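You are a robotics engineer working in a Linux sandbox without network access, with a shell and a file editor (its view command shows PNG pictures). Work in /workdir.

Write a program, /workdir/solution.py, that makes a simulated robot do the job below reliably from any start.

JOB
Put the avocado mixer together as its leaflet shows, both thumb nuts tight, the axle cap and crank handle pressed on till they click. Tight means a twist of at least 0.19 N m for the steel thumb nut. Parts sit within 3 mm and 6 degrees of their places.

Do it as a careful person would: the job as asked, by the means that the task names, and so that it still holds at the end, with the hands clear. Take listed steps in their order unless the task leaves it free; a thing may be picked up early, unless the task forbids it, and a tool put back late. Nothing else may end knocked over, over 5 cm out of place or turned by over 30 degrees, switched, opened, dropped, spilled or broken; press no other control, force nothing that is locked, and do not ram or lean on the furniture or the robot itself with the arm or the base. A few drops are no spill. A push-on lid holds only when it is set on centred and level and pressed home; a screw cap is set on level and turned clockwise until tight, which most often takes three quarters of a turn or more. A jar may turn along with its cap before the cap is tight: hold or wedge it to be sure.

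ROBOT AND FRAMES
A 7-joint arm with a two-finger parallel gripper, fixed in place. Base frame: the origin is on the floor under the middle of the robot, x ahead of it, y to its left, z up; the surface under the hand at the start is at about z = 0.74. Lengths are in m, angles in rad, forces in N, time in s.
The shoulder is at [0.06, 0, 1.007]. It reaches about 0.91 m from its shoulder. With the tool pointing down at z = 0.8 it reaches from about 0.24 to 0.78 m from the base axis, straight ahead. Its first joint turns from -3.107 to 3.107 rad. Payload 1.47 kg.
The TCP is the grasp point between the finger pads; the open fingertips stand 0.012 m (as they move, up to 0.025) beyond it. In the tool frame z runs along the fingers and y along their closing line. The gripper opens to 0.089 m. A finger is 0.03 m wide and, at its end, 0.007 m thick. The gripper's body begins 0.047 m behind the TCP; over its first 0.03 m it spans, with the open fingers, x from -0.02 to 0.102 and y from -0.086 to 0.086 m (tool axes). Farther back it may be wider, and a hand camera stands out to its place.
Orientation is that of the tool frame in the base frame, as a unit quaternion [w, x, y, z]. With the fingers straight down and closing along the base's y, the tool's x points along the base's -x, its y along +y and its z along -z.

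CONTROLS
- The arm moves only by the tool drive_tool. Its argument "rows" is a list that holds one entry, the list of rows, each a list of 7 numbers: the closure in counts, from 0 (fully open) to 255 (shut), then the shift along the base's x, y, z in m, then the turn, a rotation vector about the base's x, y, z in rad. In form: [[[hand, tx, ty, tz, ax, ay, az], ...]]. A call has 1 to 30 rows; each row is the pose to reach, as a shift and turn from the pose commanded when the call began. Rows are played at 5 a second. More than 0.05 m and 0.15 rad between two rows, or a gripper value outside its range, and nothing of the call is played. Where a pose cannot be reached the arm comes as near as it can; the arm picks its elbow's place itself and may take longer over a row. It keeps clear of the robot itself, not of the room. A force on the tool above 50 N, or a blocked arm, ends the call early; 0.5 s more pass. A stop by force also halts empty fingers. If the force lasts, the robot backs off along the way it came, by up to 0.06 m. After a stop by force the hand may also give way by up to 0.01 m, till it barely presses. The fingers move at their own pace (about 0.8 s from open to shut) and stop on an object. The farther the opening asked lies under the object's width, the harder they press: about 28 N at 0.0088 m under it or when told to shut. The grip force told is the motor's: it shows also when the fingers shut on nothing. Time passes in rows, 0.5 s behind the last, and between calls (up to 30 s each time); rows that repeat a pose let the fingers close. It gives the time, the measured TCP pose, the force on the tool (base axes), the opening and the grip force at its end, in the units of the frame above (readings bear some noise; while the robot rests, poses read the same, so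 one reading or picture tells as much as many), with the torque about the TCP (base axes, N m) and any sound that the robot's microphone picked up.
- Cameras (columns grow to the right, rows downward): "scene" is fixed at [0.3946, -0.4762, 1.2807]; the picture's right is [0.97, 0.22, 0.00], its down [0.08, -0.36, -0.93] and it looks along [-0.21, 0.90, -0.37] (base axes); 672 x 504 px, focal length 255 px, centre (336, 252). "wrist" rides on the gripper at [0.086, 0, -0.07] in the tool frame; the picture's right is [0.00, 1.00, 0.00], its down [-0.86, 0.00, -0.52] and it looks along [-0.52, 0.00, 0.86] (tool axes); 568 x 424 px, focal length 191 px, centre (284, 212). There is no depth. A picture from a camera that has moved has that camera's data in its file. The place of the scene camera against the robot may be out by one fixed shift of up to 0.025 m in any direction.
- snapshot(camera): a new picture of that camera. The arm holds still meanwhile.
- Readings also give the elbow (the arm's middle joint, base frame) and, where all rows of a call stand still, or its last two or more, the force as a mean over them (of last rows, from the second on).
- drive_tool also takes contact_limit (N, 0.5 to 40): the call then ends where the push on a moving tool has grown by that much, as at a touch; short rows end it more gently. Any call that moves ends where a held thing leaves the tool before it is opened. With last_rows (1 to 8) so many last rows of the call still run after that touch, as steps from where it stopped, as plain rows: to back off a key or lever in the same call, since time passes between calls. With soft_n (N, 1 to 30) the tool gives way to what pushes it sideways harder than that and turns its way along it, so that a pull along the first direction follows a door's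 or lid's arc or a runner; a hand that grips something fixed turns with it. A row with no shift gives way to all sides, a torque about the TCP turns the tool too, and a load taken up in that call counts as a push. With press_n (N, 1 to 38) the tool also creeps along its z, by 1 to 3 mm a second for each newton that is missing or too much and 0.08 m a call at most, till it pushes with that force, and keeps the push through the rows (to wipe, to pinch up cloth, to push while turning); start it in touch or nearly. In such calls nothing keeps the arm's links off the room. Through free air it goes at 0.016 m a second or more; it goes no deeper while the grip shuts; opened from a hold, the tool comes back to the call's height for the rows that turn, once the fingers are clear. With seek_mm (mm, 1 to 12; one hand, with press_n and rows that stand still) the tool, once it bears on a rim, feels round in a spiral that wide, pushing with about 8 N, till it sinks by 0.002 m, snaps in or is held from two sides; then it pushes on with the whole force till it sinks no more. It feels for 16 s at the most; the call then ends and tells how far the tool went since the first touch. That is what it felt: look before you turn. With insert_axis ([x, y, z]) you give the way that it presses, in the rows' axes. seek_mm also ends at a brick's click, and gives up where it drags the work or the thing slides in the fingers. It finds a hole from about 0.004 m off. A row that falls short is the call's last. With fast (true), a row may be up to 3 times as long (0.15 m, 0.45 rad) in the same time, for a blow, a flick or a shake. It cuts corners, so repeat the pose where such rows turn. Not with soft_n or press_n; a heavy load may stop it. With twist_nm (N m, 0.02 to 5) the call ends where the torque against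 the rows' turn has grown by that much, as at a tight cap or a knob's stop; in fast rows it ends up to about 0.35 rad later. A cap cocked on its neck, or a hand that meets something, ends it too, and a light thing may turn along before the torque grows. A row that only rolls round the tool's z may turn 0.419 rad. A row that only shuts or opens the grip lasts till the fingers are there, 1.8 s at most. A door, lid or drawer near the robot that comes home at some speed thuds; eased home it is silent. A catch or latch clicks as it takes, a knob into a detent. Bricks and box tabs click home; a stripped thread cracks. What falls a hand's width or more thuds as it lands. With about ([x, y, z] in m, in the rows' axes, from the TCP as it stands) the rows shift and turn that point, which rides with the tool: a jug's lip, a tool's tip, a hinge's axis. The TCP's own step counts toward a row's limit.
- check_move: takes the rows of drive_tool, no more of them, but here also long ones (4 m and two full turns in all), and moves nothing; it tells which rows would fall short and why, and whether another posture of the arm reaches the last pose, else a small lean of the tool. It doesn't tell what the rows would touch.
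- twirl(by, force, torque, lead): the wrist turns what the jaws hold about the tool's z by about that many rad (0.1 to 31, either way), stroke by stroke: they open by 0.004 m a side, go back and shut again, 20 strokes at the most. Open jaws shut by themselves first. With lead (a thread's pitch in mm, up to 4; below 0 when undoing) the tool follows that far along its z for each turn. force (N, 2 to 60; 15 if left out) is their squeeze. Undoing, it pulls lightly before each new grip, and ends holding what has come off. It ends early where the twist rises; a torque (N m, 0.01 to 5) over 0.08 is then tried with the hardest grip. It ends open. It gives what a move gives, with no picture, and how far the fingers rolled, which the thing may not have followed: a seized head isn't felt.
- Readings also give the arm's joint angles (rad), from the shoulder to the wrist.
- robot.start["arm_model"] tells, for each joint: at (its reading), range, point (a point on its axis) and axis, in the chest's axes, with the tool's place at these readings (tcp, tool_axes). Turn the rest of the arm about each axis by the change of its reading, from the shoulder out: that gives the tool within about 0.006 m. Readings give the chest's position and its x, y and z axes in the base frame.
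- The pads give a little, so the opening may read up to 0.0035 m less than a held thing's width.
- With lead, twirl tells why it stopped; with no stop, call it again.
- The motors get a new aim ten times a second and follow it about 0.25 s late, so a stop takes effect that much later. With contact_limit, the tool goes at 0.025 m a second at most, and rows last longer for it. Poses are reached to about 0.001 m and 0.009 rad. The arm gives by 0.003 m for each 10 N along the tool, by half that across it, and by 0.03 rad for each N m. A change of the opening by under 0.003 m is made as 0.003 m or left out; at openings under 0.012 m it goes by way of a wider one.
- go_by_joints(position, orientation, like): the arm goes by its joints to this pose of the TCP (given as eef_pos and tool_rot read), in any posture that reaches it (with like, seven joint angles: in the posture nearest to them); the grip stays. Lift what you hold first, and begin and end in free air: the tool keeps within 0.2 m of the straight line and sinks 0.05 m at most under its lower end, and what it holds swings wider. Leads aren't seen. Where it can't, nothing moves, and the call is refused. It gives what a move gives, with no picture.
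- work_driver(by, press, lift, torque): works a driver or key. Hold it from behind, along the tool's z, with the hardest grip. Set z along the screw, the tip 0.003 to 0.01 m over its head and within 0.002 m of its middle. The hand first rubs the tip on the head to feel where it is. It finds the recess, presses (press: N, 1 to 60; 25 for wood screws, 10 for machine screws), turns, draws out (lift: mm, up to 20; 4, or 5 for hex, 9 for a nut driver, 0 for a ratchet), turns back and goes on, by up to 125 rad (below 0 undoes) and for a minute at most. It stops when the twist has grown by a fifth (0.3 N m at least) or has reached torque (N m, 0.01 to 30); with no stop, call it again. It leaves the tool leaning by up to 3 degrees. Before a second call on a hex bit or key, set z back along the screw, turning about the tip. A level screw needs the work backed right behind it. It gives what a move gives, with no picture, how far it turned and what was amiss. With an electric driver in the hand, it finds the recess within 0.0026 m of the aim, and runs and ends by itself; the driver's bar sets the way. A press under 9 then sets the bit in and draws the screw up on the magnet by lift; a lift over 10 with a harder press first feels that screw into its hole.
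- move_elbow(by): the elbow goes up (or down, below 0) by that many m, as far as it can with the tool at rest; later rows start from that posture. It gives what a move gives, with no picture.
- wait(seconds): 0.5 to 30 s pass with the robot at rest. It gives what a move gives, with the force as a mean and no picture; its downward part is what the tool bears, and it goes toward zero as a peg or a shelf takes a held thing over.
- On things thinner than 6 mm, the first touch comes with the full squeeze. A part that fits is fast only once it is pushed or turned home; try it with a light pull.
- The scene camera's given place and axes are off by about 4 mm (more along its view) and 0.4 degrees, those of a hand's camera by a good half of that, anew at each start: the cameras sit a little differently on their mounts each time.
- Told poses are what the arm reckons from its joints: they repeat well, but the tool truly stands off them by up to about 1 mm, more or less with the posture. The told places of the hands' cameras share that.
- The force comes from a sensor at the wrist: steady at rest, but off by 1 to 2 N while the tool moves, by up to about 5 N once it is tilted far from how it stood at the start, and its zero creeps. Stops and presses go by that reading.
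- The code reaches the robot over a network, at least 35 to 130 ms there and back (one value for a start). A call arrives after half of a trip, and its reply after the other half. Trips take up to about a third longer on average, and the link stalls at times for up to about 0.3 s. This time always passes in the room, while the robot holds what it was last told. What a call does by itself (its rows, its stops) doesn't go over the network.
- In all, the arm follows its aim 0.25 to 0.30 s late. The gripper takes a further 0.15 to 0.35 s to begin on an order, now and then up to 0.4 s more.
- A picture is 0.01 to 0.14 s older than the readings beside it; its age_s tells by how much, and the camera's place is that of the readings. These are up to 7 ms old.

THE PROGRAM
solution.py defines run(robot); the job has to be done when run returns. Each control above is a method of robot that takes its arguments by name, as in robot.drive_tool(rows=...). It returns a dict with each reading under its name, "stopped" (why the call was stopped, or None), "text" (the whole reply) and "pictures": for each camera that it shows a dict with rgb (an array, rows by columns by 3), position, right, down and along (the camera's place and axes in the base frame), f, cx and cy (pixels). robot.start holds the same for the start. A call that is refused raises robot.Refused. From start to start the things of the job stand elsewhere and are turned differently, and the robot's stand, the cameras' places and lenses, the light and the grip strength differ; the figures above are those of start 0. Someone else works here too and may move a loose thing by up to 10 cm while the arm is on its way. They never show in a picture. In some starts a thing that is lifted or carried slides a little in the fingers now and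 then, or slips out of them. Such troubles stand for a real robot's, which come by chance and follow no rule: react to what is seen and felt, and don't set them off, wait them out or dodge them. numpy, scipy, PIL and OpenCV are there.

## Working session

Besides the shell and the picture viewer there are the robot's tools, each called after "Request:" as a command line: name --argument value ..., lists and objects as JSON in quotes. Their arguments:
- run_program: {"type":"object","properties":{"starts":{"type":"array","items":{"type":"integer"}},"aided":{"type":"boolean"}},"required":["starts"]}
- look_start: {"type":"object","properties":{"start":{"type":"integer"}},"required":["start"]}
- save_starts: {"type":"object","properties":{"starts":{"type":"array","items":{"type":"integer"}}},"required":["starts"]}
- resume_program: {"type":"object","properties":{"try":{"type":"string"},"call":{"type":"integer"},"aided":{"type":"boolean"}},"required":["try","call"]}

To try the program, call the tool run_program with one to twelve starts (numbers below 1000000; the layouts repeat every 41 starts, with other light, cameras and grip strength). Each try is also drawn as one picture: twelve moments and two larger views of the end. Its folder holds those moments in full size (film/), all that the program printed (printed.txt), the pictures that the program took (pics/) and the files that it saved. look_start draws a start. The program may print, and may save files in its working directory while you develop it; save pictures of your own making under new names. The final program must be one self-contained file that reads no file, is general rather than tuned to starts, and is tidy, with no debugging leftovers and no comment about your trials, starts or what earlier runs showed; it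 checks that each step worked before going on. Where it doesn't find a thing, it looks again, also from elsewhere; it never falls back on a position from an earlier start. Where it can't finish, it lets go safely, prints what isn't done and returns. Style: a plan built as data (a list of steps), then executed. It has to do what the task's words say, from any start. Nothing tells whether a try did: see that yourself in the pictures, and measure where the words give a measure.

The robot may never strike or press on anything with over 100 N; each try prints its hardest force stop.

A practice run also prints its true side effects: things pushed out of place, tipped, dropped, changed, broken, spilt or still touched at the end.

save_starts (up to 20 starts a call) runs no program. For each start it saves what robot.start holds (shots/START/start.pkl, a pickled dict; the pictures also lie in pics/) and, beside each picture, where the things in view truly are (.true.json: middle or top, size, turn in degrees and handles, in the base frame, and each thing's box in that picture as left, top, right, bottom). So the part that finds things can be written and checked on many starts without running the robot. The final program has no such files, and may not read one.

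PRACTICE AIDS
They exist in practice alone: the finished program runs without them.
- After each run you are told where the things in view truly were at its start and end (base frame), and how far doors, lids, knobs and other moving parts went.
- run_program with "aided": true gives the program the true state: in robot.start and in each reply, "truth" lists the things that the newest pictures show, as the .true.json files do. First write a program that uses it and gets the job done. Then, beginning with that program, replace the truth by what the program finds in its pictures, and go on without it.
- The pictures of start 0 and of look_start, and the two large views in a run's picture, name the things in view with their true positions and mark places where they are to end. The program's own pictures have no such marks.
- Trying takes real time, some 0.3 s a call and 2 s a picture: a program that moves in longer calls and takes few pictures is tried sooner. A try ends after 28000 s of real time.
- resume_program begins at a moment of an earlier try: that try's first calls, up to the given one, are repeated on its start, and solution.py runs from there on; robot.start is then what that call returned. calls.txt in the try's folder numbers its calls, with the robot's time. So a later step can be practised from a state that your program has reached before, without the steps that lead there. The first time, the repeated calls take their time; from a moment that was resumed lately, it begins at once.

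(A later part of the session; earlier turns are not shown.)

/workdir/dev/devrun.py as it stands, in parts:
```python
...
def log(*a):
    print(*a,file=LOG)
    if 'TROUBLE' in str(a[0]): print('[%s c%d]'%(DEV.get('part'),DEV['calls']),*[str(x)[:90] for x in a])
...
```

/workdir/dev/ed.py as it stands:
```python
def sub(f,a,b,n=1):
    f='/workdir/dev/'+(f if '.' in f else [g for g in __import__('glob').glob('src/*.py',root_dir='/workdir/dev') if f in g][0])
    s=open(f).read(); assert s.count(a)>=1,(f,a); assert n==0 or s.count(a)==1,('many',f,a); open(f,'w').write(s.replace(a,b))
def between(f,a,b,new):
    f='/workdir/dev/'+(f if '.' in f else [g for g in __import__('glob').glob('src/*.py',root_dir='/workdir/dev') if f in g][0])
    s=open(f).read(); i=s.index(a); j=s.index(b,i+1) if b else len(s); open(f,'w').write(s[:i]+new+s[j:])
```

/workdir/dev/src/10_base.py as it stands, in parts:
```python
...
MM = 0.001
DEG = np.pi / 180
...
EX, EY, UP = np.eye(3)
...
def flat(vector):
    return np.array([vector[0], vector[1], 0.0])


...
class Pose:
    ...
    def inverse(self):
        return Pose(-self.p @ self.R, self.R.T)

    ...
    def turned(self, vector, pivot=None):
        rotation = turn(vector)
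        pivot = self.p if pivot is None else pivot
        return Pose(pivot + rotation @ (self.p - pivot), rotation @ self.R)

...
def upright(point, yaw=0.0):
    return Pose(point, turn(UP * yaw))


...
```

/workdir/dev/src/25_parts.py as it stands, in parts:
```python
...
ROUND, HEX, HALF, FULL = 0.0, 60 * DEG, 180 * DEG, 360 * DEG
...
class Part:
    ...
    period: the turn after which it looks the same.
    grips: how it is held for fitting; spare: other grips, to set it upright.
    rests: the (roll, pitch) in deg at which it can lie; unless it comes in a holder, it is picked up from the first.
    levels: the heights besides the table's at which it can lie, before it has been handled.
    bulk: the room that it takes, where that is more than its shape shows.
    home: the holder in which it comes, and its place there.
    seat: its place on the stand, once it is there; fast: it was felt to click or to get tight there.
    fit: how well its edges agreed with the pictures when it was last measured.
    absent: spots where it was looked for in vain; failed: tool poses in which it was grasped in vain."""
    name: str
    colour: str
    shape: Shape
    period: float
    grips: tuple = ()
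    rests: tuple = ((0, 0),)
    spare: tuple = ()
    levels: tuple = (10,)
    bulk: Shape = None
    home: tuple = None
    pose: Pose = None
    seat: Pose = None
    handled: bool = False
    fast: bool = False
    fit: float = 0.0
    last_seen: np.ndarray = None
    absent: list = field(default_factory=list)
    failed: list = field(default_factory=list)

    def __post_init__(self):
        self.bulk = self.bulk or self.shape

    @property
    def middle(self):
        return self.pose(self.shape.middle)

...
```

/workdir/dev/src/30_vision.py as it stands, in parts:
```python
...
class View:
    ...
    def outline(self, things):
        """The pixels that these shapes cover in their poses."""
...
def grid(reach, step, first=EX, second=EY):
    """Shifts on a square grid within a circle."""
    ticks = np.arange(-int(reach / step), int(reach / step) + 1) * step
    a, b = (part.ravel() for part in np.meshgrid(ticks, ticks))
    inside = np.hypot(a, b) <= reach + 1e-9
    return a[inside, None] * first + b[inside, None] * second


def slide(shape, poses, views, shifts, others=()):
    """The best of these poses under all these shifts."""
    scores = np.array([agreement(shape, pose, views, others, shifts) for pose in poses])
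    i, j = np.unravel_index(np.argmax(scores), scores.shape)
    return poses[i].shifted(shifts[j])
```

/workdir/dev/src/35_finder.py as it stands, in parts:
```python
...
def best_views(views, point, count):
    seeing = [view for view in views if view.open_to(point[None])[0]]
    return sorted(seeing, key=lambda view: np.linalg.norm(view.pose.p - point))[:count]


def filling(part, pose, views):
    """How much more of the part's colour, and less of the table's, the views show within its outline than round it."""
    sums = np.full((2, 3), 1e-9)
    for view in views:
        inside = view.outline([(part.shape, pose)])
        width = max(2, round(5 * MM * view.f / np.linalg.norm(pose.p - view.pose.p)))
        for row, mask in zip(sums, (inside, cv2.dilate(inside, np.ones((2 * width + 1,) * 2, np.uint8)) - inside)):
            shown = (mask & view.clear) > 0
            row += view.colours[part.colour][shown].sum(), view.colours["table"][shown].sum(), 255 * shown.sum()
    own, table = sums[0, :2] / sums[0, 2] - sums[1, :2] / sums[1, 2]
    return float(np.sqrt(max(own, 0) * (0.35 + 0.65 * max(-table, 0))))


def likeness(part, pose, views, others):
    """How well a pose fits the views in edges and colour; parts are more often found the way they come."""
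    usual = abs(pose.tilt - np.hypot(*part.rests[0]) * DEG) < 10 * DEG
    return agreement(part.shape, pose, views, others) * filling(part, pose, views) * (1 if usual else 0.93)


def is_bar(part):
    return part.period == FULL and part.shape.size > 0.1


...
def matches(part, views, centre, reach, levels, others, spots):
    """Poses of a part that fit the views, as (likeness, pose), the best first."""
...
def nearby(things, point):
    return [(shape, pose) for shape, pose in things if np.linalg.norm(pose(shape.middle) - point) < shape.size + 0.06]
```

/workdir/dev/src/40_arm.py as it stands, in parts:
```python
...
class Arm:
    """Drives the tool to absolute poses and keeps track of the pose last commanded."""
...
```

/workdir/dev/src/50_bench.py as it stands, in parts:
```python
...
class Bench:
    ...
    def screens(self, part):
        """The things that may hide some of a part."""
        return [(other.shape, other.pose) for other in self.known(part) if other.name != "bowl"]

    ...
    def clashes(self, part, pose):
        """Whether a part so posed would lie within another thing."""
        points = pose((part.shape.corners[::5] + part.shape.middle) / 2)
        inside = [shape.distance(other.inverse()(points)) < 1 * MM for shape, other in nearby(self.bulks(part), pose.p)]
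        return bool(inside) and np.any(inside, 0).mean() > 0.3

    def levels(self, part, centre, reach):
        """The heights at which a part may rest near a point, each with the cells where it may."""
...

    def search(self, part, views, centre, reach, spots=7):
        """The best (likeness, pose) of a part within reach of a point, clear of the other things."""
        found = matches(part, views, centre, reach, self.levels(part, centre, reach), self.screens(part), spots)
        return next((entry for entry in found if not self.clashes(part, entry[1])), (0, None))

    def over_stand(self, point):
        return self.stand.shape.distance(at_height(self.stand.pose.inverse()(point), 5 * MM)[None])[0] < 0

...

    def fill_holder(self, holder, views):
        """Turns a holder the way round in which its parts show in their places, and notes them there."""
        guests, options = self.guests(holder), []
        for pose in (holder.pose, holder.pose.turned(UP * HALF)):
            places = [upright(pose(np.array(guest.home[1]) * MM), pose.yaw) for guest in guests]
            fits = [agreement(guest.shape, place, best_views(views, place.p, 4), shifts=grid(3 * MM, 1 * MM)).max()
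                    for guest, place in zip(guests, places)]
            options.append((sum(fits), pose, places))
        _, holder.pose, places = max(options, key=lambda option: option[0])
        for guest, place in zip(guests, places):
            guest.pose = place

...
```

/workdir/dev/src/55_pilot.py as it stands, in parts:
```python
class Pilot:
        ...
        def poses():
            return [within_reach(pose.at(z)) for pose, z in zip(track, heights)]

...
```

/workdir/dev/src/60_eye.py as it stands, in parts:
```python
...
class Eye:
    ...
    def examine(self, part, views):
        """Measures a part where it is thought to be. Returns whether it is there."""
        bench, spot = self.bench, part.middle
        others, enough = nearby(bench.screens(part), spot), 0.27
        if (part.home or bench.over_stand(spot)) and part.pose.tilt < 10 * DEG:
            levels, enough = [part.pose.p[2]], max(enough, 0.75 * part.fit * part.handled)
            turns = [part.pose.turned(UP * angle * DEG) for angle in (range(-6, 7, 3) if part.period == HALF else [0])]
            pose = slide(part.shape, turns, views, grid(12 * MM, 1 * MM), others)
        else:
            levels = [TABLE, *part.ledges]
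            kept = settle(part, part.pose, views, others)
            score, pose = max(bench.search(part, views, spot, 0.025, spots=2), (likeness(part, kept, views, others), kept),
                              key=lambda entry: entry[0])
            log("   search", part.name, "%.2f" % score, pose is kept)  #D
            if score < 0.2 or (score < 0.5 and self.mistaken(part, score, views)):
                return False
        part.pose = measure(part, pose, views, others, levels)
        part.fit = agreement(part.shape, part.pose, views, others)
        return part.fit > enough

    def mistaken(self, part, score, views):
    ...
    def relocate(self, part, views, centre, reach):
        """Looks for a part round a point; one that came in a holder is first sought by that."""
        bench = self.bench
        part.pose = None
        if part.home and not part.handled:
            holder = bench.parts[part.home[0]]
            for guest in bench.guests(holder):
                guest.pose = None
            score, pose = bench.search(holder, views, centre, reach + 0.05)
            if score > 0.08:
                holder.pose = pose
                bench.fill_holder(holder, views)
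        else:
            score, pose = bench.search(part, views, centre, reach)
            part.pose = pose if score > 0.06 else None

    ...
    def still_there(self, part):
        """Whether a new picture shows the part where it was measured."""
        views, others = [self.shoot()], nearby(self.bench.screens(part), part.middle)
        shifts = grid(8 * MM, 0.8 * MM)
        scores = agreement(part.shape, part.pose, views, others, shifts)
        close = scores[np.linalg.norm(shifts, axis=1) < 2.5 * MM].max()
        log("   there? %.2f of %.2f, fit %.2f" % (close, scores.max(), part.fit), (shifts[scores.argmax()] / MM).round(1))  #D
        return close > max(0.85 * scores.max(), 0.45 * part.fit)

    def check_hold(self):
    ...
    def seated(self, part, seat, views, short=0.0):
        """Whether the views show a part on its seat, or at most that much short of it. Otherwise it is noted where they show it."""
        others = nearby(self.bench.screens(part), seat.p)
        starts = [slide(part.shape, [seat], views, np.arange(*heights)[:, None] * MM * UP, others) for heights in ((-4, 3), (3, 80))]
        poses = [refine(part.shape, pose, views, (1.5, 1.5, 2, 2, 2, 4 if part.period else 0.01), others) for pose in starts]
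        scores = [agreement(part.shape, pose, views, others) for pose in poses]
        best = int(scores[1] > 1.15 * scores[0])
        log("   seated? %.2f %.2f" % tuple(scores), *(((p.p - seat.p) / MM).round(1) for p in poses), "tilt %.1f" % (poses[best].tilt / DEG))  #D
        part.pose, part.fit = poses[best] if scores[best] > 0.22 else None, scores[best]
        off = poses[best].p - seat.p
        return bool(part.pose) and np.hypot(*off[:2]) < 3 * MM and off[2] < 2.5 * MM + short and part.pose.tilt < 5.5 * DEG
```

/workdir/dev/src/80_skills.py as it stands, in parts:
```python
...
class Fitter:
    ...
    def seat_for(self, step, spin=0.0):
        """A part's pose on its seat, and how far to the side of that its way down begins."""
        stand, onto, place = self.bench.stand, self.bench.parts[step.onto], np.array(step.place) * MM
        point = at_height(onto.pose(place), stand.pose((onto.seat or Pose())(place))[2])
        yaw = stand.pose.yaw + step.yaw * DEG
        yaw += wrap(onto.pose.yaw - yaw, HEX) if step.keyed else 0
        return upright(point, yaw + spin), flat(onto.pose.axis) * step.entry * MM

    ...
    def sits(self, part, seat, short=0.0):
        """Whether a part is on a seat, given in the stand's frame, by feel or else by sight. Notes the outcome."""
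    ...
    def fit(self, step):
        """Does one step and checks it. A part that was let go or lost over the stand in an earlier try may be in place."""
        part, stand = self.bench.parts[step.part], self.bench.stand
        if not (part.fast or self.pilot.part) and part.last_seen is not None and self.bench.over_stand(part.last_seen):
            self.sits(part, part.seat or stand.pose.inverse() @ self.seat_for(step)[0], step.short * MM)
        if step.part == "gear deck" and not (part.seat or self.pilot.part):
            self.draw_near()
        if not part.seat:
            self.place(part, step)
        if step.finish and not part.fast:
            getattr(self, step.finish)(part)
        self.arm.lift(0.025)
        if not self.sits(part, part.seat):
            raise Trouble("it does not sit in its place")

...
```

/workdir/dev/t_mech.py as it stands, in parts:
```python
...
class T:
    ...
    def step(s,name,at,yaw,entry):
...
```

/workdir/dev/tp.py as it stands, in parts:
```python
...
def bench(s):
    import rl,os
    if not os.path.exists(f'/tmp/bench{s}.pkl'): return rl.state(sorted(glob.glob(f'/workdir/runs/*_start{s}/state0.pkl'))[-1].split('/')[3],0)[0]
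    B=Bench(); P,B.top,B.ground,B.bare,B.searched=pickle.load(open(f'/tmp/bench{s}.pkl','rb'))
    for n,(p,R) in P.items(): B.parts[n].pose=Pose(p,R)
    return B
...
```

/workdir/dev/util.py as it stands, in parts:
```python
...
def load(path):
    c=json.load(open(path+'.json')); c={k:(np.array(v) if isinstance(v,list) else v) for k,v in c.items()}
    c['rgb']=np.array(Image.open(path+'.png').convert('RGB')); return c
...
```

```bash
cd /workdir/dev; cat > e1.py <<'EOF'
from ed import *
between('finder','def filling(','def likeness(','''def colour_shares(part, pose, views):
    """The shares of the part's colour and of the table's that the views show within its outline, and those round it."""
    sums = np.full((2, 3), 1e-9)
    for view in views:
        inside = view.outline([(part.shape, pose)])
        width = max(2, round(5 * MM * view.f / np.linalg.norm(pose.p - view.pose.p)))
        for row, mask in zip(sums, (inside, cv2.dilate(inside, np.ones((2 * width + 1,) * 2, np.uint8)) - inside)):
            shown = (mask & view.clear) > 0
            row += view.colours[part.colour][shown].sum(), view.colours["table"][shown].sum(), 255 * shown.sum()
    return sums[:, :2] / sums[:, 2:]


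def filling(part, pose, views):
    """How much more of the part's colour, and less of the table's, the views show within its outline than round it."""
    own, table = np.subtract(*colour_shares(part, pose, views))
    return float(np.sqrt(max(own, 0) * (0.35 + 0.65 * max(-table, 0))))


''')
between('bench','    def search(','    def over_stand(','''    def candidates(self, part, views, centre, reach, spots=7):
        """(likeness, pose) for a part within reach of a point and clear of the other things, the best first."""
        found = matches(part, views, centre, reach, self.levels(part, centre, reach), self.screens(part), spots)
        return (entry for entry in found if not self.clashes(part, entry[1]))

    def search(self, part, views, centre, reach, spots=7):
        return next(self.candidates(part, views, centre, reach, spots), (0, None))

''')
between('bench','    def fill_holder(',None,'''    def find_holder(self, holder, views, centre, reach):
        """Finds a holder at the place and in the turn at which its parts show in it too, and notes them there."""
        guests, options = self.guests(holder), []
        for guest in guests:
            guest.pose = None
        for (score, found), spin in itertools.product(self.candidates(holder, views, centre, reach), (0, HALF)):
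            pose = found.turned(UP * spin)
            places = [(guest, upright(pose(np.array(guest.home[1]) * MM), pose.yaw)) for guest in guests]
            if score > 0.05 and all(np.linalg.norm(flat(place.p - spot)) > 0.02 for guest, place in places for spot in guest.absent):
                options.append((score * np.mean([standing_fit(guest, place, views) for guest, place in places]), pose, places))
        log("   holder", holder.name, *(("%.3f" % o[0], o[1].p[:2].round(3).tolist()) for o in sorted(options, key=lambda o: -o[0])[:3]))  #D
        if options:
            _, holder.pose, places = max(options, key=lambda option: option[0])
            for guest, place in places:
                guest.pose = place

    def find_missing(self, views, centre, reach):
        for part in self.parts.values():
            if part.pose is None and self.guests(part):
                self.find_holder(part, views, centre, reach)
            elif part.pose is None and (part.handled or not part.home):
                score, pose = self.search(part, views, centre, reach)
                part.pose = pose if score > 0.08 else None
''')
sub('finder','''def is_bar(part):''','''def standing_fit(part, place, views):
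    """The likeness of a part that stands in a holder at about that place."""
    chosen = best_views(views, place.p, 4)
    return likeness(part, slide(part.shape, [place], chosen, grid(3 * MM, 1 * MM)), chosen, ()) if chosen else 0


def is_bar(part):''')
between('eye','        if part.home and not part.handled:\n            holder','        else:\n            score, pose = bench.search(part, views, centre, reach)','''        if part.home and not part.handled:
            bench.find_holder(bench.parts[part.home[0]], views, centre, reach + 0.05)
''')
sub('eye','''        others, enough = nearby(bench.screens(part), spot), 0.27
''','''        others, least = nearby(bench.screens(part), spot), 0
''')
sub('eye','''            levels, enough = [part.pose.p[2]], max(enough, 0.75 * part.fit * part.handled)
''','''            levels, least = [part.pose.p[2]], 0.12 if part.home else 0.05
''')
sub('eye','''        return part.fit > enough
''','''        return part.fit > 0.27 and likeness(part, part.pose, views, others) >= least
''')
between('eye','        part.pose, part.fit = poses[best] if scores[best] > 0.22',None,'''        shown = scores[best] > 0.26 and colour_shares(part, poses[best], views)[0, 0] > 0.18
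        part.pose, part.fit = poses[best] if shown else None, scores[best]
        off = poses[best](part.shape.peak) - seat(part.shape.peak)
        return shown and np.hypot(*off[:2]) < 3.5 * MM and off[2] < 3.5 * MM + short and part.pose.tilt < 6.5 * DEG
''')
EOF
python e1.py; grep -n "peak" src/20_shapes.py; python - <<'EOF'
import pickle,numpy as np
S=pickle.load(open('/tmp/seat.pkl','rb'))
for n,(f,t) in S.items():
    t=np.array(t); print(n.ljust(13),'lat',np.sort(t[:,2])[-3:].round(1),'z',np.sort(t[:,3])[[0,-3,-2,-1]].round(1),'tilt',np.sort(t[:,4])[-3:].round(1),'col',np.sort(t[:,1])[:2].round(2))
EOF
```

```text
100:        self.peak = self.corners[self.corners[:, 2] == self.height].mean(0)
paddle        lat [0.9 0.9 1.2] z [-0.4  0.7  0.8  2.5] tilt [0.1 0.1 0.2] col [0.94 0.95]
splash guard  lat [1.1 1.2 1.2] z [-0.6  0.5  0.8  0.8] tilt [0.5 0.6 0.7] col [0.73 0.74]
gear deck     lat [0.6 0.6 0.6] z [-1.9 -0.6 -0.6 -0.3] tilt [2.5 2.6 2.7] col [0.98 0.98]
bushing       lat [0.3 0.7 0.9] z [-1.6  0.2  0.2  0.5] tilt [1.1 1.5 1.6] col [0.73 0.73]
short axle    lat [0.5 0.6 0.6] z [-2.6 -0.3  0.4  0.7] tilt [0.7 0.8 0.8] col [0.34 0.36]
crank axle    lat [0.6 0.6 0.6] z [-4.5  0.   0.1  1.7] tilt [0.6 0.6 0.7] col [0.28 0.32]
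small gear    lat [0.8 0.8 0.9] z [-1.9  0.4  0.6  1. ] tilt [0.9 1.  1.3] col [0.65 0.65]
double gear   lat [0.6 0.8 0.8] z [-3.1 -0.4 -0.2  0.8] tilt [1.1 1.2 2.3] col [0.94 0.94]
drive gear    lat [0.7 0.7 0.8] z [-1.9 -0.3  0.6  1.3] tilt [1.2 1.4 1.6] col [0.82 0.85]
first sleeve  lat [0.7 0.7 0.7] z [-2.9  1.   1.   1.1] tilt [0.5 0.7 0.7] col [0.66 0.69]
second sleeve lat [0.8 1.1 1.2] z [-2.9  0.2  0.3  0.5] tilt [0.6 0.7 0.7] col [0.66 0.68]
top plate     lat [0.7 0.9 1.5] z [-1.6 -0.1  0.   2. ] tilt [3.5 3.7 4.6] col [0.93 0.97]
first nut     lat [0.4 0.6 0.6] z [-1.4 -0.   1.2  1.4] tilt [1.7 1.7 2. ] col [0.96 0.98]
second nut    lat [0.5 0.5 0.6] z [-2.  -0.1  0.4  1.2] tilt [2.2 2.3 2.5] col [0.99 0.99]
crank arm     lat [1.5 1.6 2. ] z [-2.3 -1.3 -1.  -0.9] tilt [2.  2.1 2.4] col [0.58 0.66]
handle        lat [3.  3.  3.1] z [-2.6 -1.4 -0.1  5. ] tilt [2.2 2.8 3. ] col [0.72 0.82]
```

```bash
cd /workdir/dev; cat > e2.py <<'EOF'
from ed import *
sub('skills','''            self.sits(part, part.seat or stand.pose.inverse() @ self.seat_for(step)[0], step.short * MM)
''','''            if self.sits(part, part.seat or stand.pose.inverse() @ self.seat_for(step)[0], step.short * MM) and not step.finish:
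                return
''')
sub('eye','''        """Whether a new picture shows the part where it was measured."""
''','''        """Whether a new picture shows the part where it was measured. A place that was doubted and then measured again holds."""
''')
sub('eye','''        return close > max(0.85 * scores.max(), 0.45 * part.fit)
''','''        if close > max(0.85 * scores.max(), 0.45 * part.fit):
            return True
        before, part.doubted = part.doubted, part.middle
        return before is not None and np.linalg.norm(before - part.middle) < 2 * MM
''')
sub('parts','''    last_seen: np.ndarray = None
''','''    last_seen: np.ndarray = None
    doubted: np.ndarray = None
''')
sub('parts','''    absent: spots where it was looked for in vain; failed: tool poses in which it was grasped in vain."""''','''    doubted: a spot at which a last look did not show it; absent: spots where it was looked for in vain.
    failed: tool poses in which it was grasped in vain."""''')
EOF
python e2.py; grep -n -A32 'double gear' /workdir/runs/025_start13/log.txt | sed -n '1,200p' | awk 'NR>0' | grep -E 'double|picked|TROUBLE|there|hold|step' | cut -c1-190 | head -50
```

```text
158:== 8 double gear call 300 t=562 cpu=60
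159:   search double gear 0.55 False
161:   plan double gear 7 inf
162:   plan double gear 31 inf
163:   plan double gear 31 inf
164:   plan double gear 31 inf
165:   plan double gear 31 5.5 pitch 145 44.6 [ 0.  0. 12.] roll 83 72
166-   there? 0.40 of 0.40, fit 0.68 [ 1.6 -1.6  0. ]
167-   picked w 18.6 [-0.1  0.  -0.2] [0.1 0.2 0.9]
168-  TROUBLE the fingers did not close on it as they should
169:   search double gear 0.49 False
171:   plan double gear 7 inf
172:   plan double gear 31 inf
173:   plan double gear 31 inf
174:   plan double gear 31 inf
175:   plan double gear 31 7.1 pitch -135 44.6 [ 0.  0. 12.] roll -81 -79
176-   there? 0.77 of 0.77, fit 0.67 [ 0.8 -0.8  0. ]
177-   picked w 40.3 [ 0.7  0.  -0.5] [-0.1 -0.2 -0.3]
178-  TROUBLE the fingers did not close on it as they should
179:   search double gear 0.50 True
181:   plan double gear 7 inf
182:   plan double gear 31 inf
183:   plan double gear 31 inf
184:   plan double gear 31 inf
185:   plan double gear 31 9.5 pitch 145 44.6 [ 0.  0. 12.] roll 84 72
186-   there? 0.50 of 0.50, fit 0.66 [ 0.  -0.8  0. ]
187-   picked w 18.6 [ 0.4 -0.   0. ] [-0.9  0.6  2.2]
188-  TROUBLE the fingers did not close on it as they should
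189:   search double gear 0.41 False
191:   plan double gear 7 7.2 pitch 8 16 [ 0.  0. 32.] roll -95 -21
192-   there? 0.53 of 0.53, fit 0.54 [0.8 0.  0. ]
193-   picked w 15.6 [0.1 0.  0.2] [ 0.1 -0.  -0.4]
194-   hold 0.44 0.44 [0. 0. 0.] [0. 0. 0.]
205-   there? 0.40 of 0.40, fit 0.48 [0. 0. 0.]
206-   picked w 15.6 [-0.2 -0.  -0.3] [-0.1  0.2 -0.4]
207-   hold 0.40 0.37 [0. 0. 0.] [0. 0. 0.]
218-   there? 0.55 of 0.55, fit 0.62 [0. 0. 0.]
219-   picked w 16.7 [-0.1 -0.  -0.3] [ 0.2 -0.3 -0.1]
220-   hold 0.48 0.42 [0. 0. 0.] [0. 0. 0.]
```

```bash
cd /workdir/dev; cat build.py; cat src/*dev* 2>/dev/null; ls; cat dev_tail.py 2>/dev/null | head -80; sed -n 1,250p src/40_arm.py
```

```text
import glob,sys,os,re
os.chdir('/workdir/dev')
src=''.join(open(f).read() for f in sorted(glob.glob('src/*.py')))
if '--final' in sys.argv:
    out=''.join(re.sub(r'  #F$','',l.rstrip('\n'))+'\n' for l in src.splitlines(True) if not l.rstrip().endswith('#D'))
else:
    out=''.join(l for l in src.splitlines(True) if not l.rstrip().endswith('#F'))+'\n\n'+open('devrun.py').read()+'\n'+'\n'.join(a if '=' in a else open(a).read() for a in sys.argv[1:])+'\n'
compile(out,'solution.py','exec')
open('../solution.py','w').write(out)
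build.py
cal0.pkl
d1.py
d2.py
devrun.py
dimfit.py
e1.py
e2.py
ed.py
fd.py
homestat.py
lay.py
leaf.py
m1.py
motion0.py
rl.py
seatstat.py
sm.py
src
t1.py
t_b.py
t_inner.py
t_mech.py
t_survey.py
tb.py
tf.py
tp.py
util.py
v1.py
v2.py
v3.py
v4.py
v5.py
v6.py
v7.py
v8.py
v9.py
x_scan.py
# ---------------------------------------------------------------- the arm

class Trouble(Exception):
    """Something did not go as planned; the step may be tried again."""


class OutOfReach(Trouble):
    """The arm could not follow a move in the posture that it is in."""


FULL_OPENING = 88.8 * MM
UPPER_ARM, FOREARM = 0.298, 0.351
ARM_NEAR, ARM_REACH = 0.16, 0.64
WRIST_RANGE = 2.7
SWEEP = 116 * DEG
CEILING = 1.15
DOWN_STIFFNESS, SIDE_STIFFNESS = 2400, 6700


def fingertip(opening):
    """How far the fingertips stand beyond the TCP."""
    return np.sqrt(0.054 ** 2 - (opening / 2 - 0.009) ** 2) - 0.0286


def hand_shape(opening):
    """The fingers and the gripper's body in the tool frame."""
    half, tip = opening / 2 / MM, fingertip(opening) / MM
    blocks = box(-28, 28, -53, 53, -155, -47)
    for side in (1, -1):
        for thickness, z0, z1 in ((7, tip - 15, tip), (15, tip - 50, tip - 15), (46, tip - 85, tip - 42)):
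            blocks += box(-15.5, 15.5, *sorted((side * half, side * (half + thickness))), z0, z1)
    return Shape(blocks, spacing=6)


def lean_of(tool):
    """The rotation that leans a tool from straight down, and its yaw before that."""
    lean = turn_between(-UP, tool.axis)
    return lean, bearing(lean.T @ tool.R[:, 0])


def wrist_turn(tool):
    return wrap(lean_of(tool)[1] - azimuth(tool.p))


def wrist_centre(tool):
    return tool.p - 0.247 * tool.axis - 0.076 * lean_of(tool)[0] @ heading(azimuth(tool.p))


def stretch(tool):
    return np.linalg.norm(wrist_centre(tool) - SHOULDER)


def standoff(tool):
    """How far the wrist stands out from the robot's body."""
    return (wrist_centre(tool) - SHOULDER) @ heading(azimuth(tool.p))


def oversweep(tool):
    """By what angle the wrist is swung too far round, to where the camera's mast may stand in the arm's way."""
    angle = azimuth(wrist_centre(tool))
    return angle - np.clip(angle, -SWEEP, SWEEP)


def forearm(wrist):
    """The direction from the wrist to the elbow, with the elbow up."""
    span, back = min(np.linalg.norm(wrist - SHOULDER), UPPER_ARM + FOREARM), unit(SHOULDER - wrist)
    bend = np.arccos(np.clip((span ** 2 + FOREARM ** 2 - UPPER_ARM ** 2) / (2 * span * FOREARM), -1, 1))
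    return turn(unit(np.cross(back, UP)) * bend) @ back


def wrist_suits(tool):
    """Whether the wrist stays well bent, so that it can't flip over, and the last joint within its range."""
    ahead, roll = -forearm(wrist_centre(tool)) @ tool.R, wrist_turn(tool)
    swing = wrap(bearing(ahead) - roll)
    return ahead[2] < np.cos(20 * DEG) and abs(swing) < 75 * DEG and max(abs(roll), abs(roll + swing)) < WRIST_RANGE


def reachable(tool):
    return stretch(tool) < ARM_REACH and standoff(tool) > ARM_NEAR and not oversweep(tool) and wrist_suits(tool)


def line(start, goal, step=0.045, swing=0.14):
    count = int(max(1, np.ceil(np.linalg.norm(goal.p - start.p) / step), np.ceil(start.angle_to(goal) / swing)))
    return [start.towards(goal, (i + 1) / count) for i in range(count)]


def through(poses, *limits):
    """Rows on straight lines from the first pose through the others."""
    return [row for a, b in zip(poses, poses[1:]) for row in line(a, b, *limits)]


def arc(start, goal):
    """Poses round the shoulder that keep the last joint within its range."""
    def polar(tool):
        return np.r_[azimuth(tool.p), radius(tool.p), tool.p[2], wrist_turn(tool),
                     turn_vector(lean_of(tool)[0]) @ turn(UP * azimuth(tool.p))]

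    a, b = polar(start), polar(goal)
    change = np.abs(b - a)
    count = int(max(1, np.ceil(np.linalg.norm(change[:3] * (max(a[1], b[1]), 1, 1)) / 0.044),
                    np.ceil((change[0] + change[3] + 1.5 * np.linalg.norm(change[4:])) / 0.14)))
    poses = []
    for az, r, z, roll, *lean in np.linspace(a, b, count + 1)[1:]:
        level = pointing_down(at_height(SHOULDER + r * heading(az), z), az + roll)
        poses.append(level.turned(turn(UP * az) @ lean))
    return poses


def within_reach(tool):
    """The pose, swung back, pushed out or drawn in as far as the reach asks."""
    tool = tool.turned(-UP * oversweep(tool), SHOULDER)
    outward = heading(azimuth(tool.p))
    tool = tool.shifted(max(0, ARM_NEAR - standoff(tool)) * outward)
    while stretch(tool) > ARM_REACH and radius(tool.p) > 0.3:
        tool = tool.shifted(-0.004 * outward)
    return tool


def climb(tool, height):
    """Poses straight up to that height, as far as the reach allows."""
    count = int(np.ceil(max(0, height - tool.p[2]) / 0.035))
    return [within_reach(tool.at(z)) for z in np.linspace(tool.p[2], height, count + 1)[1:]]


class Arm:
    """Drives the tool to absolute poses and keeps track of the pose last commanded."""

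    def __init__(self, robot):
        self.robot = robot
        self.closure = self.settled = self.held_width = 0
        self.clicked = False
        self.read(robot.start)
        self.aim = self.here

    def read(self, reply):
        w, x, y, z = reply["tool_rot"]
        self.reply, self.stop = reply, str(reply.get("stopped") or "")
        self.here = Pose(reply["eef_pos"], Rotation.from_quat([x, y, z, w]).as_matrix())
        self.opening = reply["gripper_width"]
        self.force = np.array(reply.get("mean force", reply["wrist_force"]))
        self.torque = np.array(reply["ft_torque"])
        self.clicked |= any(sound in str(reply.get("heard")) for sound in ("snap", "click"))
        return reply

    def play(self, poses, **options):
        """Plays poses as rows. Returns whether all of them were reached."""
        for first in range(0, len(poses), 30):
            chunk, start = poses[first:first + 30], self.aim
            rows = [[self.closure, *map(float, pose.p - start.p), *map(float, turn_vector(pose.R @ start.R.T))]
                    for pose in chunk]
            reply = self.read(self.robot.drive_tool(rows=[rows], **options))
            self.aim = chunk[-1]
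            ended = bool(self.stop or "short by" in reply["text"] or "press_n" in options)
            if ended:
                self.aim = self.stopped_at([start, *chunk]) if "row's line" in self.stop else self.here
                self.settled = 0
            self.check_grip()
            if ended:
                return False
        return True

    def check_grip(self):
        if self.held_width and "left the tool" in self.stop:
            self.opening = self.robot.wait(seconds=1.0)["gripper_width"]
        if self.opening < self.held_width - 2.5 * MM:
            self.held_width = 0
            raise Trouble("it slipped out of the fingers")

    def stopped_at(self, path):
        nearest = []
        for a, b in zip(path, path[1:]):
            way = np.r_[b.p - a.p, 0.05 * turn_vector(b.R @ a.R.T)]
            gone = np.r_[self.here.p - a.p, 0.05 * turn_vector(self.here.R @ a.R.T)]
            share = np.clip(gone @ way / max(way @ way, 1e-12), 0, 1)
            nearest.append((np.linalg.norm(gone - share * way), a.towards(b, share)))
        return min(nearest, key=lambda entry: entry[0])[1]

    def follow(self, poses):
        """A move through free air. Its end tells more of the commanded pose, which is in doubt after a stop."""
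        if not self.play(poses):
            if self.stop:
                raise Trouble(f"the arm was {self.stop}")
            if np.linalg.norm(self.here.p - poses[-1].p) > 4 * MM or self.here.angle_to(poses[-1]) > 0.05:
                raise OutOfReach("the arm did not get there")
        self.settled += 1
        slack = np.linalg.norm(self.here.p - self.aim.p) > 2 * MM or self.here.angle_to(self.aim) > 0.015
        self.aim = self.aim.towards(self.here, 0.7 if slack else max(0.12, 1 / (self.settled + 1)))

    def move(self, *poses):
        self.follow(through([self.aim, *poses]))

    def touch(self, goal, force, via=()):
        """Goes towards the goal until the push grows by that force. Returns whether it got there."""
        return self.play(through([self.aim, *via, goal], 5 * MM, 0.05), contact_limit=force)

    def lift(self, height):
        """Straight up, gently. Returns whether the hand came free."""
        goal = within_reach(self.aim.shifted(UP * height))
        return any(self.touch(goal, 12) or not self.stop for _ in range(3))

    def push(self, force, zero):
        """One step towards pressing down with that force and none to the side."""
        load = self.force - zero
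        step = 0.8 * flat(load) / SIDE_STIFFNESS - UP * (force - load[2]) / DOWN_STIFFNESS
        self.play([self.aim.shifted(step / 2)] + [self.aim.shifted(step)] * 4)

    def order_opening(self, opening):
        """The fingers will go to that opening with the next move."""
        self.closure = int(np.clip(round((89.5 * MM - opening) / (0.353 * MM)), 0, 255))
        self.opening, self.held_width = opening, 0

    def set_opening(self, opening):
        self.order_opening(opening)
        self.play([self.aim])

    def rest(self, seconds=0.5):
        self.read(self.robot.wait(seconds=seconds))
        return self.force

    def unwind(self, angle):
        """Rolls the hand away from the end of the last joint's range."""
        last = self.reply["joint angles"][6]
        if abs(last) > 2:
            self.play(line(self.aim, self.aim.turned(-self.aim.axis * np.sign(last) * angle)))

    def reset_posture(self):
        """Rises high over the table and takes the usual posture there."""
        for _ in range(6):
            if self.play(through([self.aim, *climb(self.aim, CEILING)])):
                outward = float(np.clip(azimuth(self.aim.p), -90 * DEG, 90 * DEG))
                goal = pointing_down(at_height(SHOULDER + 0.42 * heading(outward), CEILING), outward)
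                self.read(self.robot.go_by_joints(position=goal.p.tolist(), like=[outward, -0.3, 0, 1.8, 0, 1.6, 0],
                                                  orientation=np.roll(Rotation.from_matrix(goal.R).as_quat(), 1).tolist()))
                self.aim, self.settled = self.here, 0
                return self.check_grip()
            self.unwind(0.3)

    def raise_elbow(self):
        if abs(self.reply["joint angles"][2]) > 0.5:
            try:
                self.read(self.robot.move_elbow(by=0.2))
            except self.robot.Refused:
                pass
```

```bash
cd /workdir/dev; cat devrun.py; cat > x_wheel.py <<'EOF'
_so = Arm.set_opening
def _set(self, opening):
    if opening == 0:
        self.robot.snapshot(camera="wrist"); self.robot.snapshot(camera="scene")
    _so(self, opening)
    if opening == 0:
        self.robot.snapshot(camera="wrist"); self.robot.snapshot(camera="scene")
        log("   closed at", self.here.p.round(4), self.here.R.round(2).tolist())
Arm.set_opening = _set
EOF
python build.py STOP=9 TRIES=2 x_wheel.py
```

```text
import pickle,os,time,sys
import re
SEEN={'text','time_s','eef_pos','tool_rot','wrist_force','ft_torque','gripper_width','gripper_force','joint angles','elbow',"joints allow a turn about the tool's z of",'chest position','chest axes','truth','pictures','taken','mean force'}
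SHOTS=open('shots.pkl','wb')
STOP=None
LOG=open('log.txt','w',buffering=1)
DEV={'calls':0,'truth':[],'t':0,'robot':None}
TN={'stand':'mixer stand','bowl':'mixer bowl','paddle':'mashing paddle','bushing':'brass bushing','first sleeve':'spacer sleeve','second sleeve':'spacer sleeve','first nut':'steel thumb nut','second nut':'steel thumb nut','cap':'axle cap','handle':'crank handle'}
def log(*a):
    print(*a,file=LOG)
    if 'TROUBLE' in str(a[0]): print('[%s c%d]'%(DEV.get('part'),DEV['calls']),*[str(x)[:90] for x in a])
def _wrap(robot):
    for name in ('drive_tool','snapshot','wait','move_elbow','go_by_joints'):
        def f(*a,_f=getattr(robot,name),_n=name,**k):
            DEV['calls']+=1; r=_f(*a,**k); DEV['t']=r.get('time_s',DEV['t'])
            if _n=='snapshot': DEV['truth']=r.get('truth',[]); DEV['pics']=DEV.get('pics',0)+1
            if _n=='snapshot': pickle.dump((DEV['pics'],DEV['calls'],DEV['truth']),SHOTS); SHOTS.flush()
            for key in r:
                if key not in SEEN and not key.startswith('stopped'): log('     >>',DEV['calls'],key,str(r[key])[:100])
            if r.get('stopped') and not any(w in r['stopped'] for w in('as much as was asked','torque grew')): log('     >>',DEV['calls'],r['stopped'][:160])
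            return r
        setattr(robot,name,f)
def dev_err(part,pose):
    tr=[t for t in DEV['truth'] if t['name']==TN.get(part.name,part.name)]
    if not tr or pose is None: return ''
    c=pose(part.shape.corners); c=(c.min(0)+c.max(0))/2
    t=min(tr,key=lambda t:np.linalg.norm(c-t['centre']))
    return 'ERR %s tilt %.0f/%s'%(((c-t['centre'])/MM).round(1),pose.tilt/DEG,t.get('tilt'))+(' dyaw %.1f'%(wrap(pose.yaw-t['yaw']*DEG,part.period)/DEG) if part.period else '')
def _after(cls,name,fn):
    old=getattr(cls,name)
    def f(self,*a,**k):
        r=old(self,*a,**k); fn(self,r,*a); return r
    setattr(cls,name,f)
_after(Eye,'locate',lambda s,r,p:log('   located c%d p%d'%(DEV['calls'],DEV['pics']),p.middle.round(3),'r %.2f fit %.2f'%(radius(p.middle),p.fit),dev_err(p,p.pose)))
_after(Eye,'check_hold',lambda s,r:log('   in hand c%d p%d'%(DEV['calls'],DEV['pics']),dev_err(s.pilot.part,s.arm.here@s.pilot.hold)))
_after(Eye,'seated',lambda s,r,p,seat,v,*_:log('   seat c%d p%d'%(DEV['calls'],DEV['pics']),dev_err(p,seat),'stand',dev_err(s.bench.stand,s.bench.stand.pose)))
_after(Eye,'calibrate',lambda s,r:log('calibration',(s.correction.p/MM).round(2),(turn_vector(s.correction.R)/MM).round(1),'missing',[p.name for p in s.bench.parts.values() if not p.pose]))
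def _raw(p): return p and (p.p,p.R)
def _pose(r): return r and Pose(*r)
def dev_step(F,left):
    DEV['part']=left[0].part; B=F.bench; k=len(PLAN)-len(left)
    log('== %d %s call %d t=%.0f cpu=%.0f'%(k,left[0].part,DEV['calls'],DEV['t'],time.process_time()))
    if 'maps' not in DEV: DEV['maps']=1; np.savez_compressed('maps.npz',top=B.top,bare=B.bare,searched=B.searched,ground=B.ground)
    pickle.dump(dict(k=k,calls=DEV['calls'],pics=DEV.get('pics',0),t=DEV['t'],corr=_raw(F.eye.correction),direction=F.eye.direction,closure=F.arm.closure,aim=_raw(F.arm.aim),
        parts={n:(_raw(p.pose),_raw(p.seat),p.handled,p.fit,p.last_seen) for n,p in B.parts.items()}),open(f'state{k}.pkl','wb'))
    if STOP is not None and k>=STOP: raise SystemExit
def dev_resume(F,left):
    robot=F.arm.robot; _wrap(robot)
    if robot.start['time_s']<1: return False
    import glob
    S=[(pickle.load(open(f,'rb')),f) for f in sorted(glob.glob('/workdir/runs/*/state*.pkl'),key=os.path.getmtime) if int(f.split('/')[3][:3])>17]
    S=[(s,f) for s,f in S if abs(s['t']-robot.start['time_s'])<.35 and np.linalg.norm(s['aim'][0]-F.arm.here.p)<.004]
    s,f=S[-1]; B=F.bench; M=np.load(os.path.dirname(f)+'/maps.npz')
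    B.top,B.bare,B.searched,B.ground=(M[k] for k in('top','bare','searched','ground'))
    for n,(po,se,h,fit,ls) in s['parts'].items():
        p=B.parts[n]; p.pose,p.seat,p.handled,p.fit,p.last_seen=_pose(po),_pose(se),h,fit,ls
    F.eye.correction,F.eye.direction,F.arm.closure,F.arm.aim=_pose(s['corr']),s['direction'],s['closure'],_pose(s['aim'])
    DEV.update(calls=s['calls'],pics=s['pics'],t=s['t']); del left[:s['k']]; log('resumed',f); return True
def dev_end(F):
    import resource
    print('t=%.0f calls=%d cpu=%.0f mem=%dM'%(DEV['t'],DEV['calls'],time.process_time(),resource.getrusage(0).ru_maxrss/1024))
```

Request:
resume_program --try "025_start13" --call 300 --aided true

```text
start 13: the program ran to its end; ended at 676 s after 56 calls; force stops 0; side effects: none; picture: runs/027_start13/film.png
truly, at the start (base frame, m): mixer stand middle [0.62, 0.442, 0.831], turned -134.0 degrees; mixer bowl middle [0.382, 0.6, 0.778], turned -129.0 degrees; splash guard middle [0.82, 0.141, 0.751], turned 27.0 degrees; mashing paddle middle [0.269, 0.523, 0.82], turned -46.0 degrees; gear deck middle [0.501, 0.284, 0.761], turned -39.0 degrees; top plate middle [0.454, 0.226, 0.758], turned -39.0 degrees; short axle middle [0.617, 0.147, 0.772], turned -39.0 degrees; crank axle middle [0.654, 0.117, 0.791], turned -39.0 degrees; brass bushing middle [0.708, -0.074, 0.749], turned 127.0 degrees; small gear middle [0.367, 0.378, 0.75], turned 45.0 degrees; double gear middle [0.478, 0.508, 0.758], turned -45.0 degrees; drive gear middle [0.288, 0.294, 0.758], turned 147.0 degrees; spacer sleeve middle [0.663, 0.283, 0.759], turned 71.0 degrees; spacer sleeve middle [0.443, 0.15, 0.759], turned 45.0 degrees; crank arm middle [0.172, 0.426,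 0.755], turned -36.0 degrees; steel thumb nut middle [0.76, 0.039, 0.747], turned 45.0 degrees
truly, at the end (base frame, m): mixer stand middle [0.566, 0.385, 0.831], turned -53.0 degrees; mixer bowl middle [0.566, 0.385, 0.788], turned 118.0 degrees; splash guard middle [0.566, 0.385, 0.831], turned 49.0 degrees; mashing paddle middle [0.566, 0.385, 0.824], turned -53.0 degrees; gear deck middle [0.567, 0.385, 0.858], turned -53.0 degrees; top plate middle [0.454, 0.226, 0.758], turned -39.0 degrees; short axle middle [0.586, 0.36, 0.88], turned 6.0 degrees; crank axle middle [0.605, 0.334, 0.899], turned -55.0 degrees; brass bushing middle [0.566, 0.385, 0.863], turned -151.0 degrees; small gear middle [0.566, 0.385, 0.883], turned -51.0 degrees; double gear middle [0.586, 0.36, 0.882], turned -133.0 degrees; drive gear middle [0.288, 0.294, 0.758], turned 147.0 degrees; spacer sleeve middle [0.715, 0.273, 0.759], turned 75.0 degrees; spacer sleeve middle [0.443, 0.15, 0.759], turned 45.0 degrees; crank arm middle [0.172, 0.426, 0.755], turned -36.0 degrees; steel thumb nut middle [0.76, 0.039, 0.747], turned 45.0 degrees
[double gear c313]   TROUBLE the fingers did not close on it as they should
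```

```bash
cd /workdir/runs/027_start13; cut -c1-200 log.txt | head -50; ls pics
```

```text
resumed /workdir/runs/025_start13/state8.pkl
== 8 double gear call 300 t=562 cpu=1
   search double gear 0.51 False
   located c304 p80 [0.478 0.508 0.758] r 0.66 fit 0.63 ERR [0.4 0.2 0.2] tilt 180/0
   plan double gear 7 inf
   plan double gear 31 inf
   plan double gear 31 inf
   plan double gear 31 inf
   plan double gear 31 5.5 pitch 145 44.6 [ 0.  0. 12.] roll 83 72
   there? 0.38 of 0.39, fit 0.63 [ 2.4 -2.4  0. ]
   closed at [0.4686 0.5189 0.7817] [[-0.58, 0.7, 0.41], [0.58, 0.71, -0.4], [-0.57, 0.0, -0.82]]
   picked w 18.6 [-0.2 -0.   0.2] [0.  0.3 1.7]
  TROUBLE the fingers did not close on it as they should
   search double gear 0.50 False
   located c318 p87 [0.488 0.501 0.758] r 0.66 fit 0.68 ERR [0.5 0.7 0.2] tilt 180/0
   plan double gear 7 inf
   plan double gear 31 inf
   plan double gear 31 inf
   plan double gear 31 inf
   plan double gear 31 7.1 pitch -125 44.6 [ 0.  0. 12.] roll -81 -109
     >> 320 out of reach, approached as far as the arm can row 1
   there? 0.74 of 0.74, fit 0.68 [ 0.8 -0.8  0. ]
   closed at [0.47   0.5104 0.7741] [[0.5, -0.5, 0.71], [-0.29, -0.87, -0.41], [0.82, -0.0, -0.57]]
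   picked w 41.0 [ 0.5 -0.   0.3] [ 0.3  0.2 -0.6]
   search double gear 0.44 False
   located c336 p94 [0.363 0.377 0.758] r 0.48 fit 0.50 ERR [0.8 0.6 0.3] tilt 0/0
   plan double gear 7 2.6 pitch 0 16 [ 0.  0. 32.] roll -6 -43
   there? 0.46 of 0.46, fit 0.50 [0. 0. 0.]
   closed at [0.3629 0.3765 0.7932] [[0.71, 0.71, 0.0], [0.71, -0.71, -0.0], [0.0, 0.0, -1.0]]
   picked w 15.6 [ 0.1 -0.   0.3] [ 0.1  0.3 -0.2]
   hold 0.39 0.39 [0. 0. 0.] [0. 0. 0.]
   in hand c347 p100 ERR [0.2 0.9 1.2] tilt 0/0
   stand stayed? 0.56 of 0.51
   gap 0.3 [ 0.7 -0.3] [0.1 0.4 1. ] 
   stand jump 0.1 fit 0.49
   seated? 0.38 0.38 [ 0.7  0.1 -0.5] [0.8 0.  0.8] tilt 1.0
   seat c356 p102 ERR [-0.3 -0.2  0.2] tilt 0/0 stand ERR [0.6 0.3 0. ] tilt 0/0 dyaw -0.4
== 9 drive gear call 356 t=676 cpu=36
341_wrist.json
341_wrist.png
343_wrist.json
343_wrist.png
345_wrist.json
345_wrist.png
348_wrist.json
348_wrist.png
350_wrist.json
350_wrist.png
351_scene.json
351_scene.png
353_wrist.json
353_wrist.png
354_scene.json
354_scene.png
358_wrist.json
358_wrist.png
360_wrist.json
360_wrist.png
364_wrist.json
364_wrist.png
366_wrist.json
366_wrist.png
367_scene.json
367_scene.png
369_wrist.json
369_wrist.png
370_scene.json
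370_scene.png
377_wrist.json
377_wrist.png
379_wrist.json
379_wrist.png
381_wrist.json
381_wrist.png
383_wrist.json
383_wrist.png
384_scene.json
384_scene.png
386_wrist.json
386_wrist.png
387_scene.json
387_scene.png
390_wrist.json
390_wrist.png
397_wrist.json
397_wrist.png
399_wrist.json
399_wrist.png
```

```bash
cd /workdir/runs/027_start13/pics; python -c "
from PIL import Image
ims=[Image.open(f'{n}_wrist.png').crop((164,130,404,330)).resize((600,500),Image.LANCZOS) for n in (350,353,366,369)]
o=Image.new('RGB',(1200,1000))
for i,m in enumerate(ims): o.paste(m,(600*(i%2),500*(i//2)))
o.save('/tmp/w.png')"
```

```text
(no output)
```

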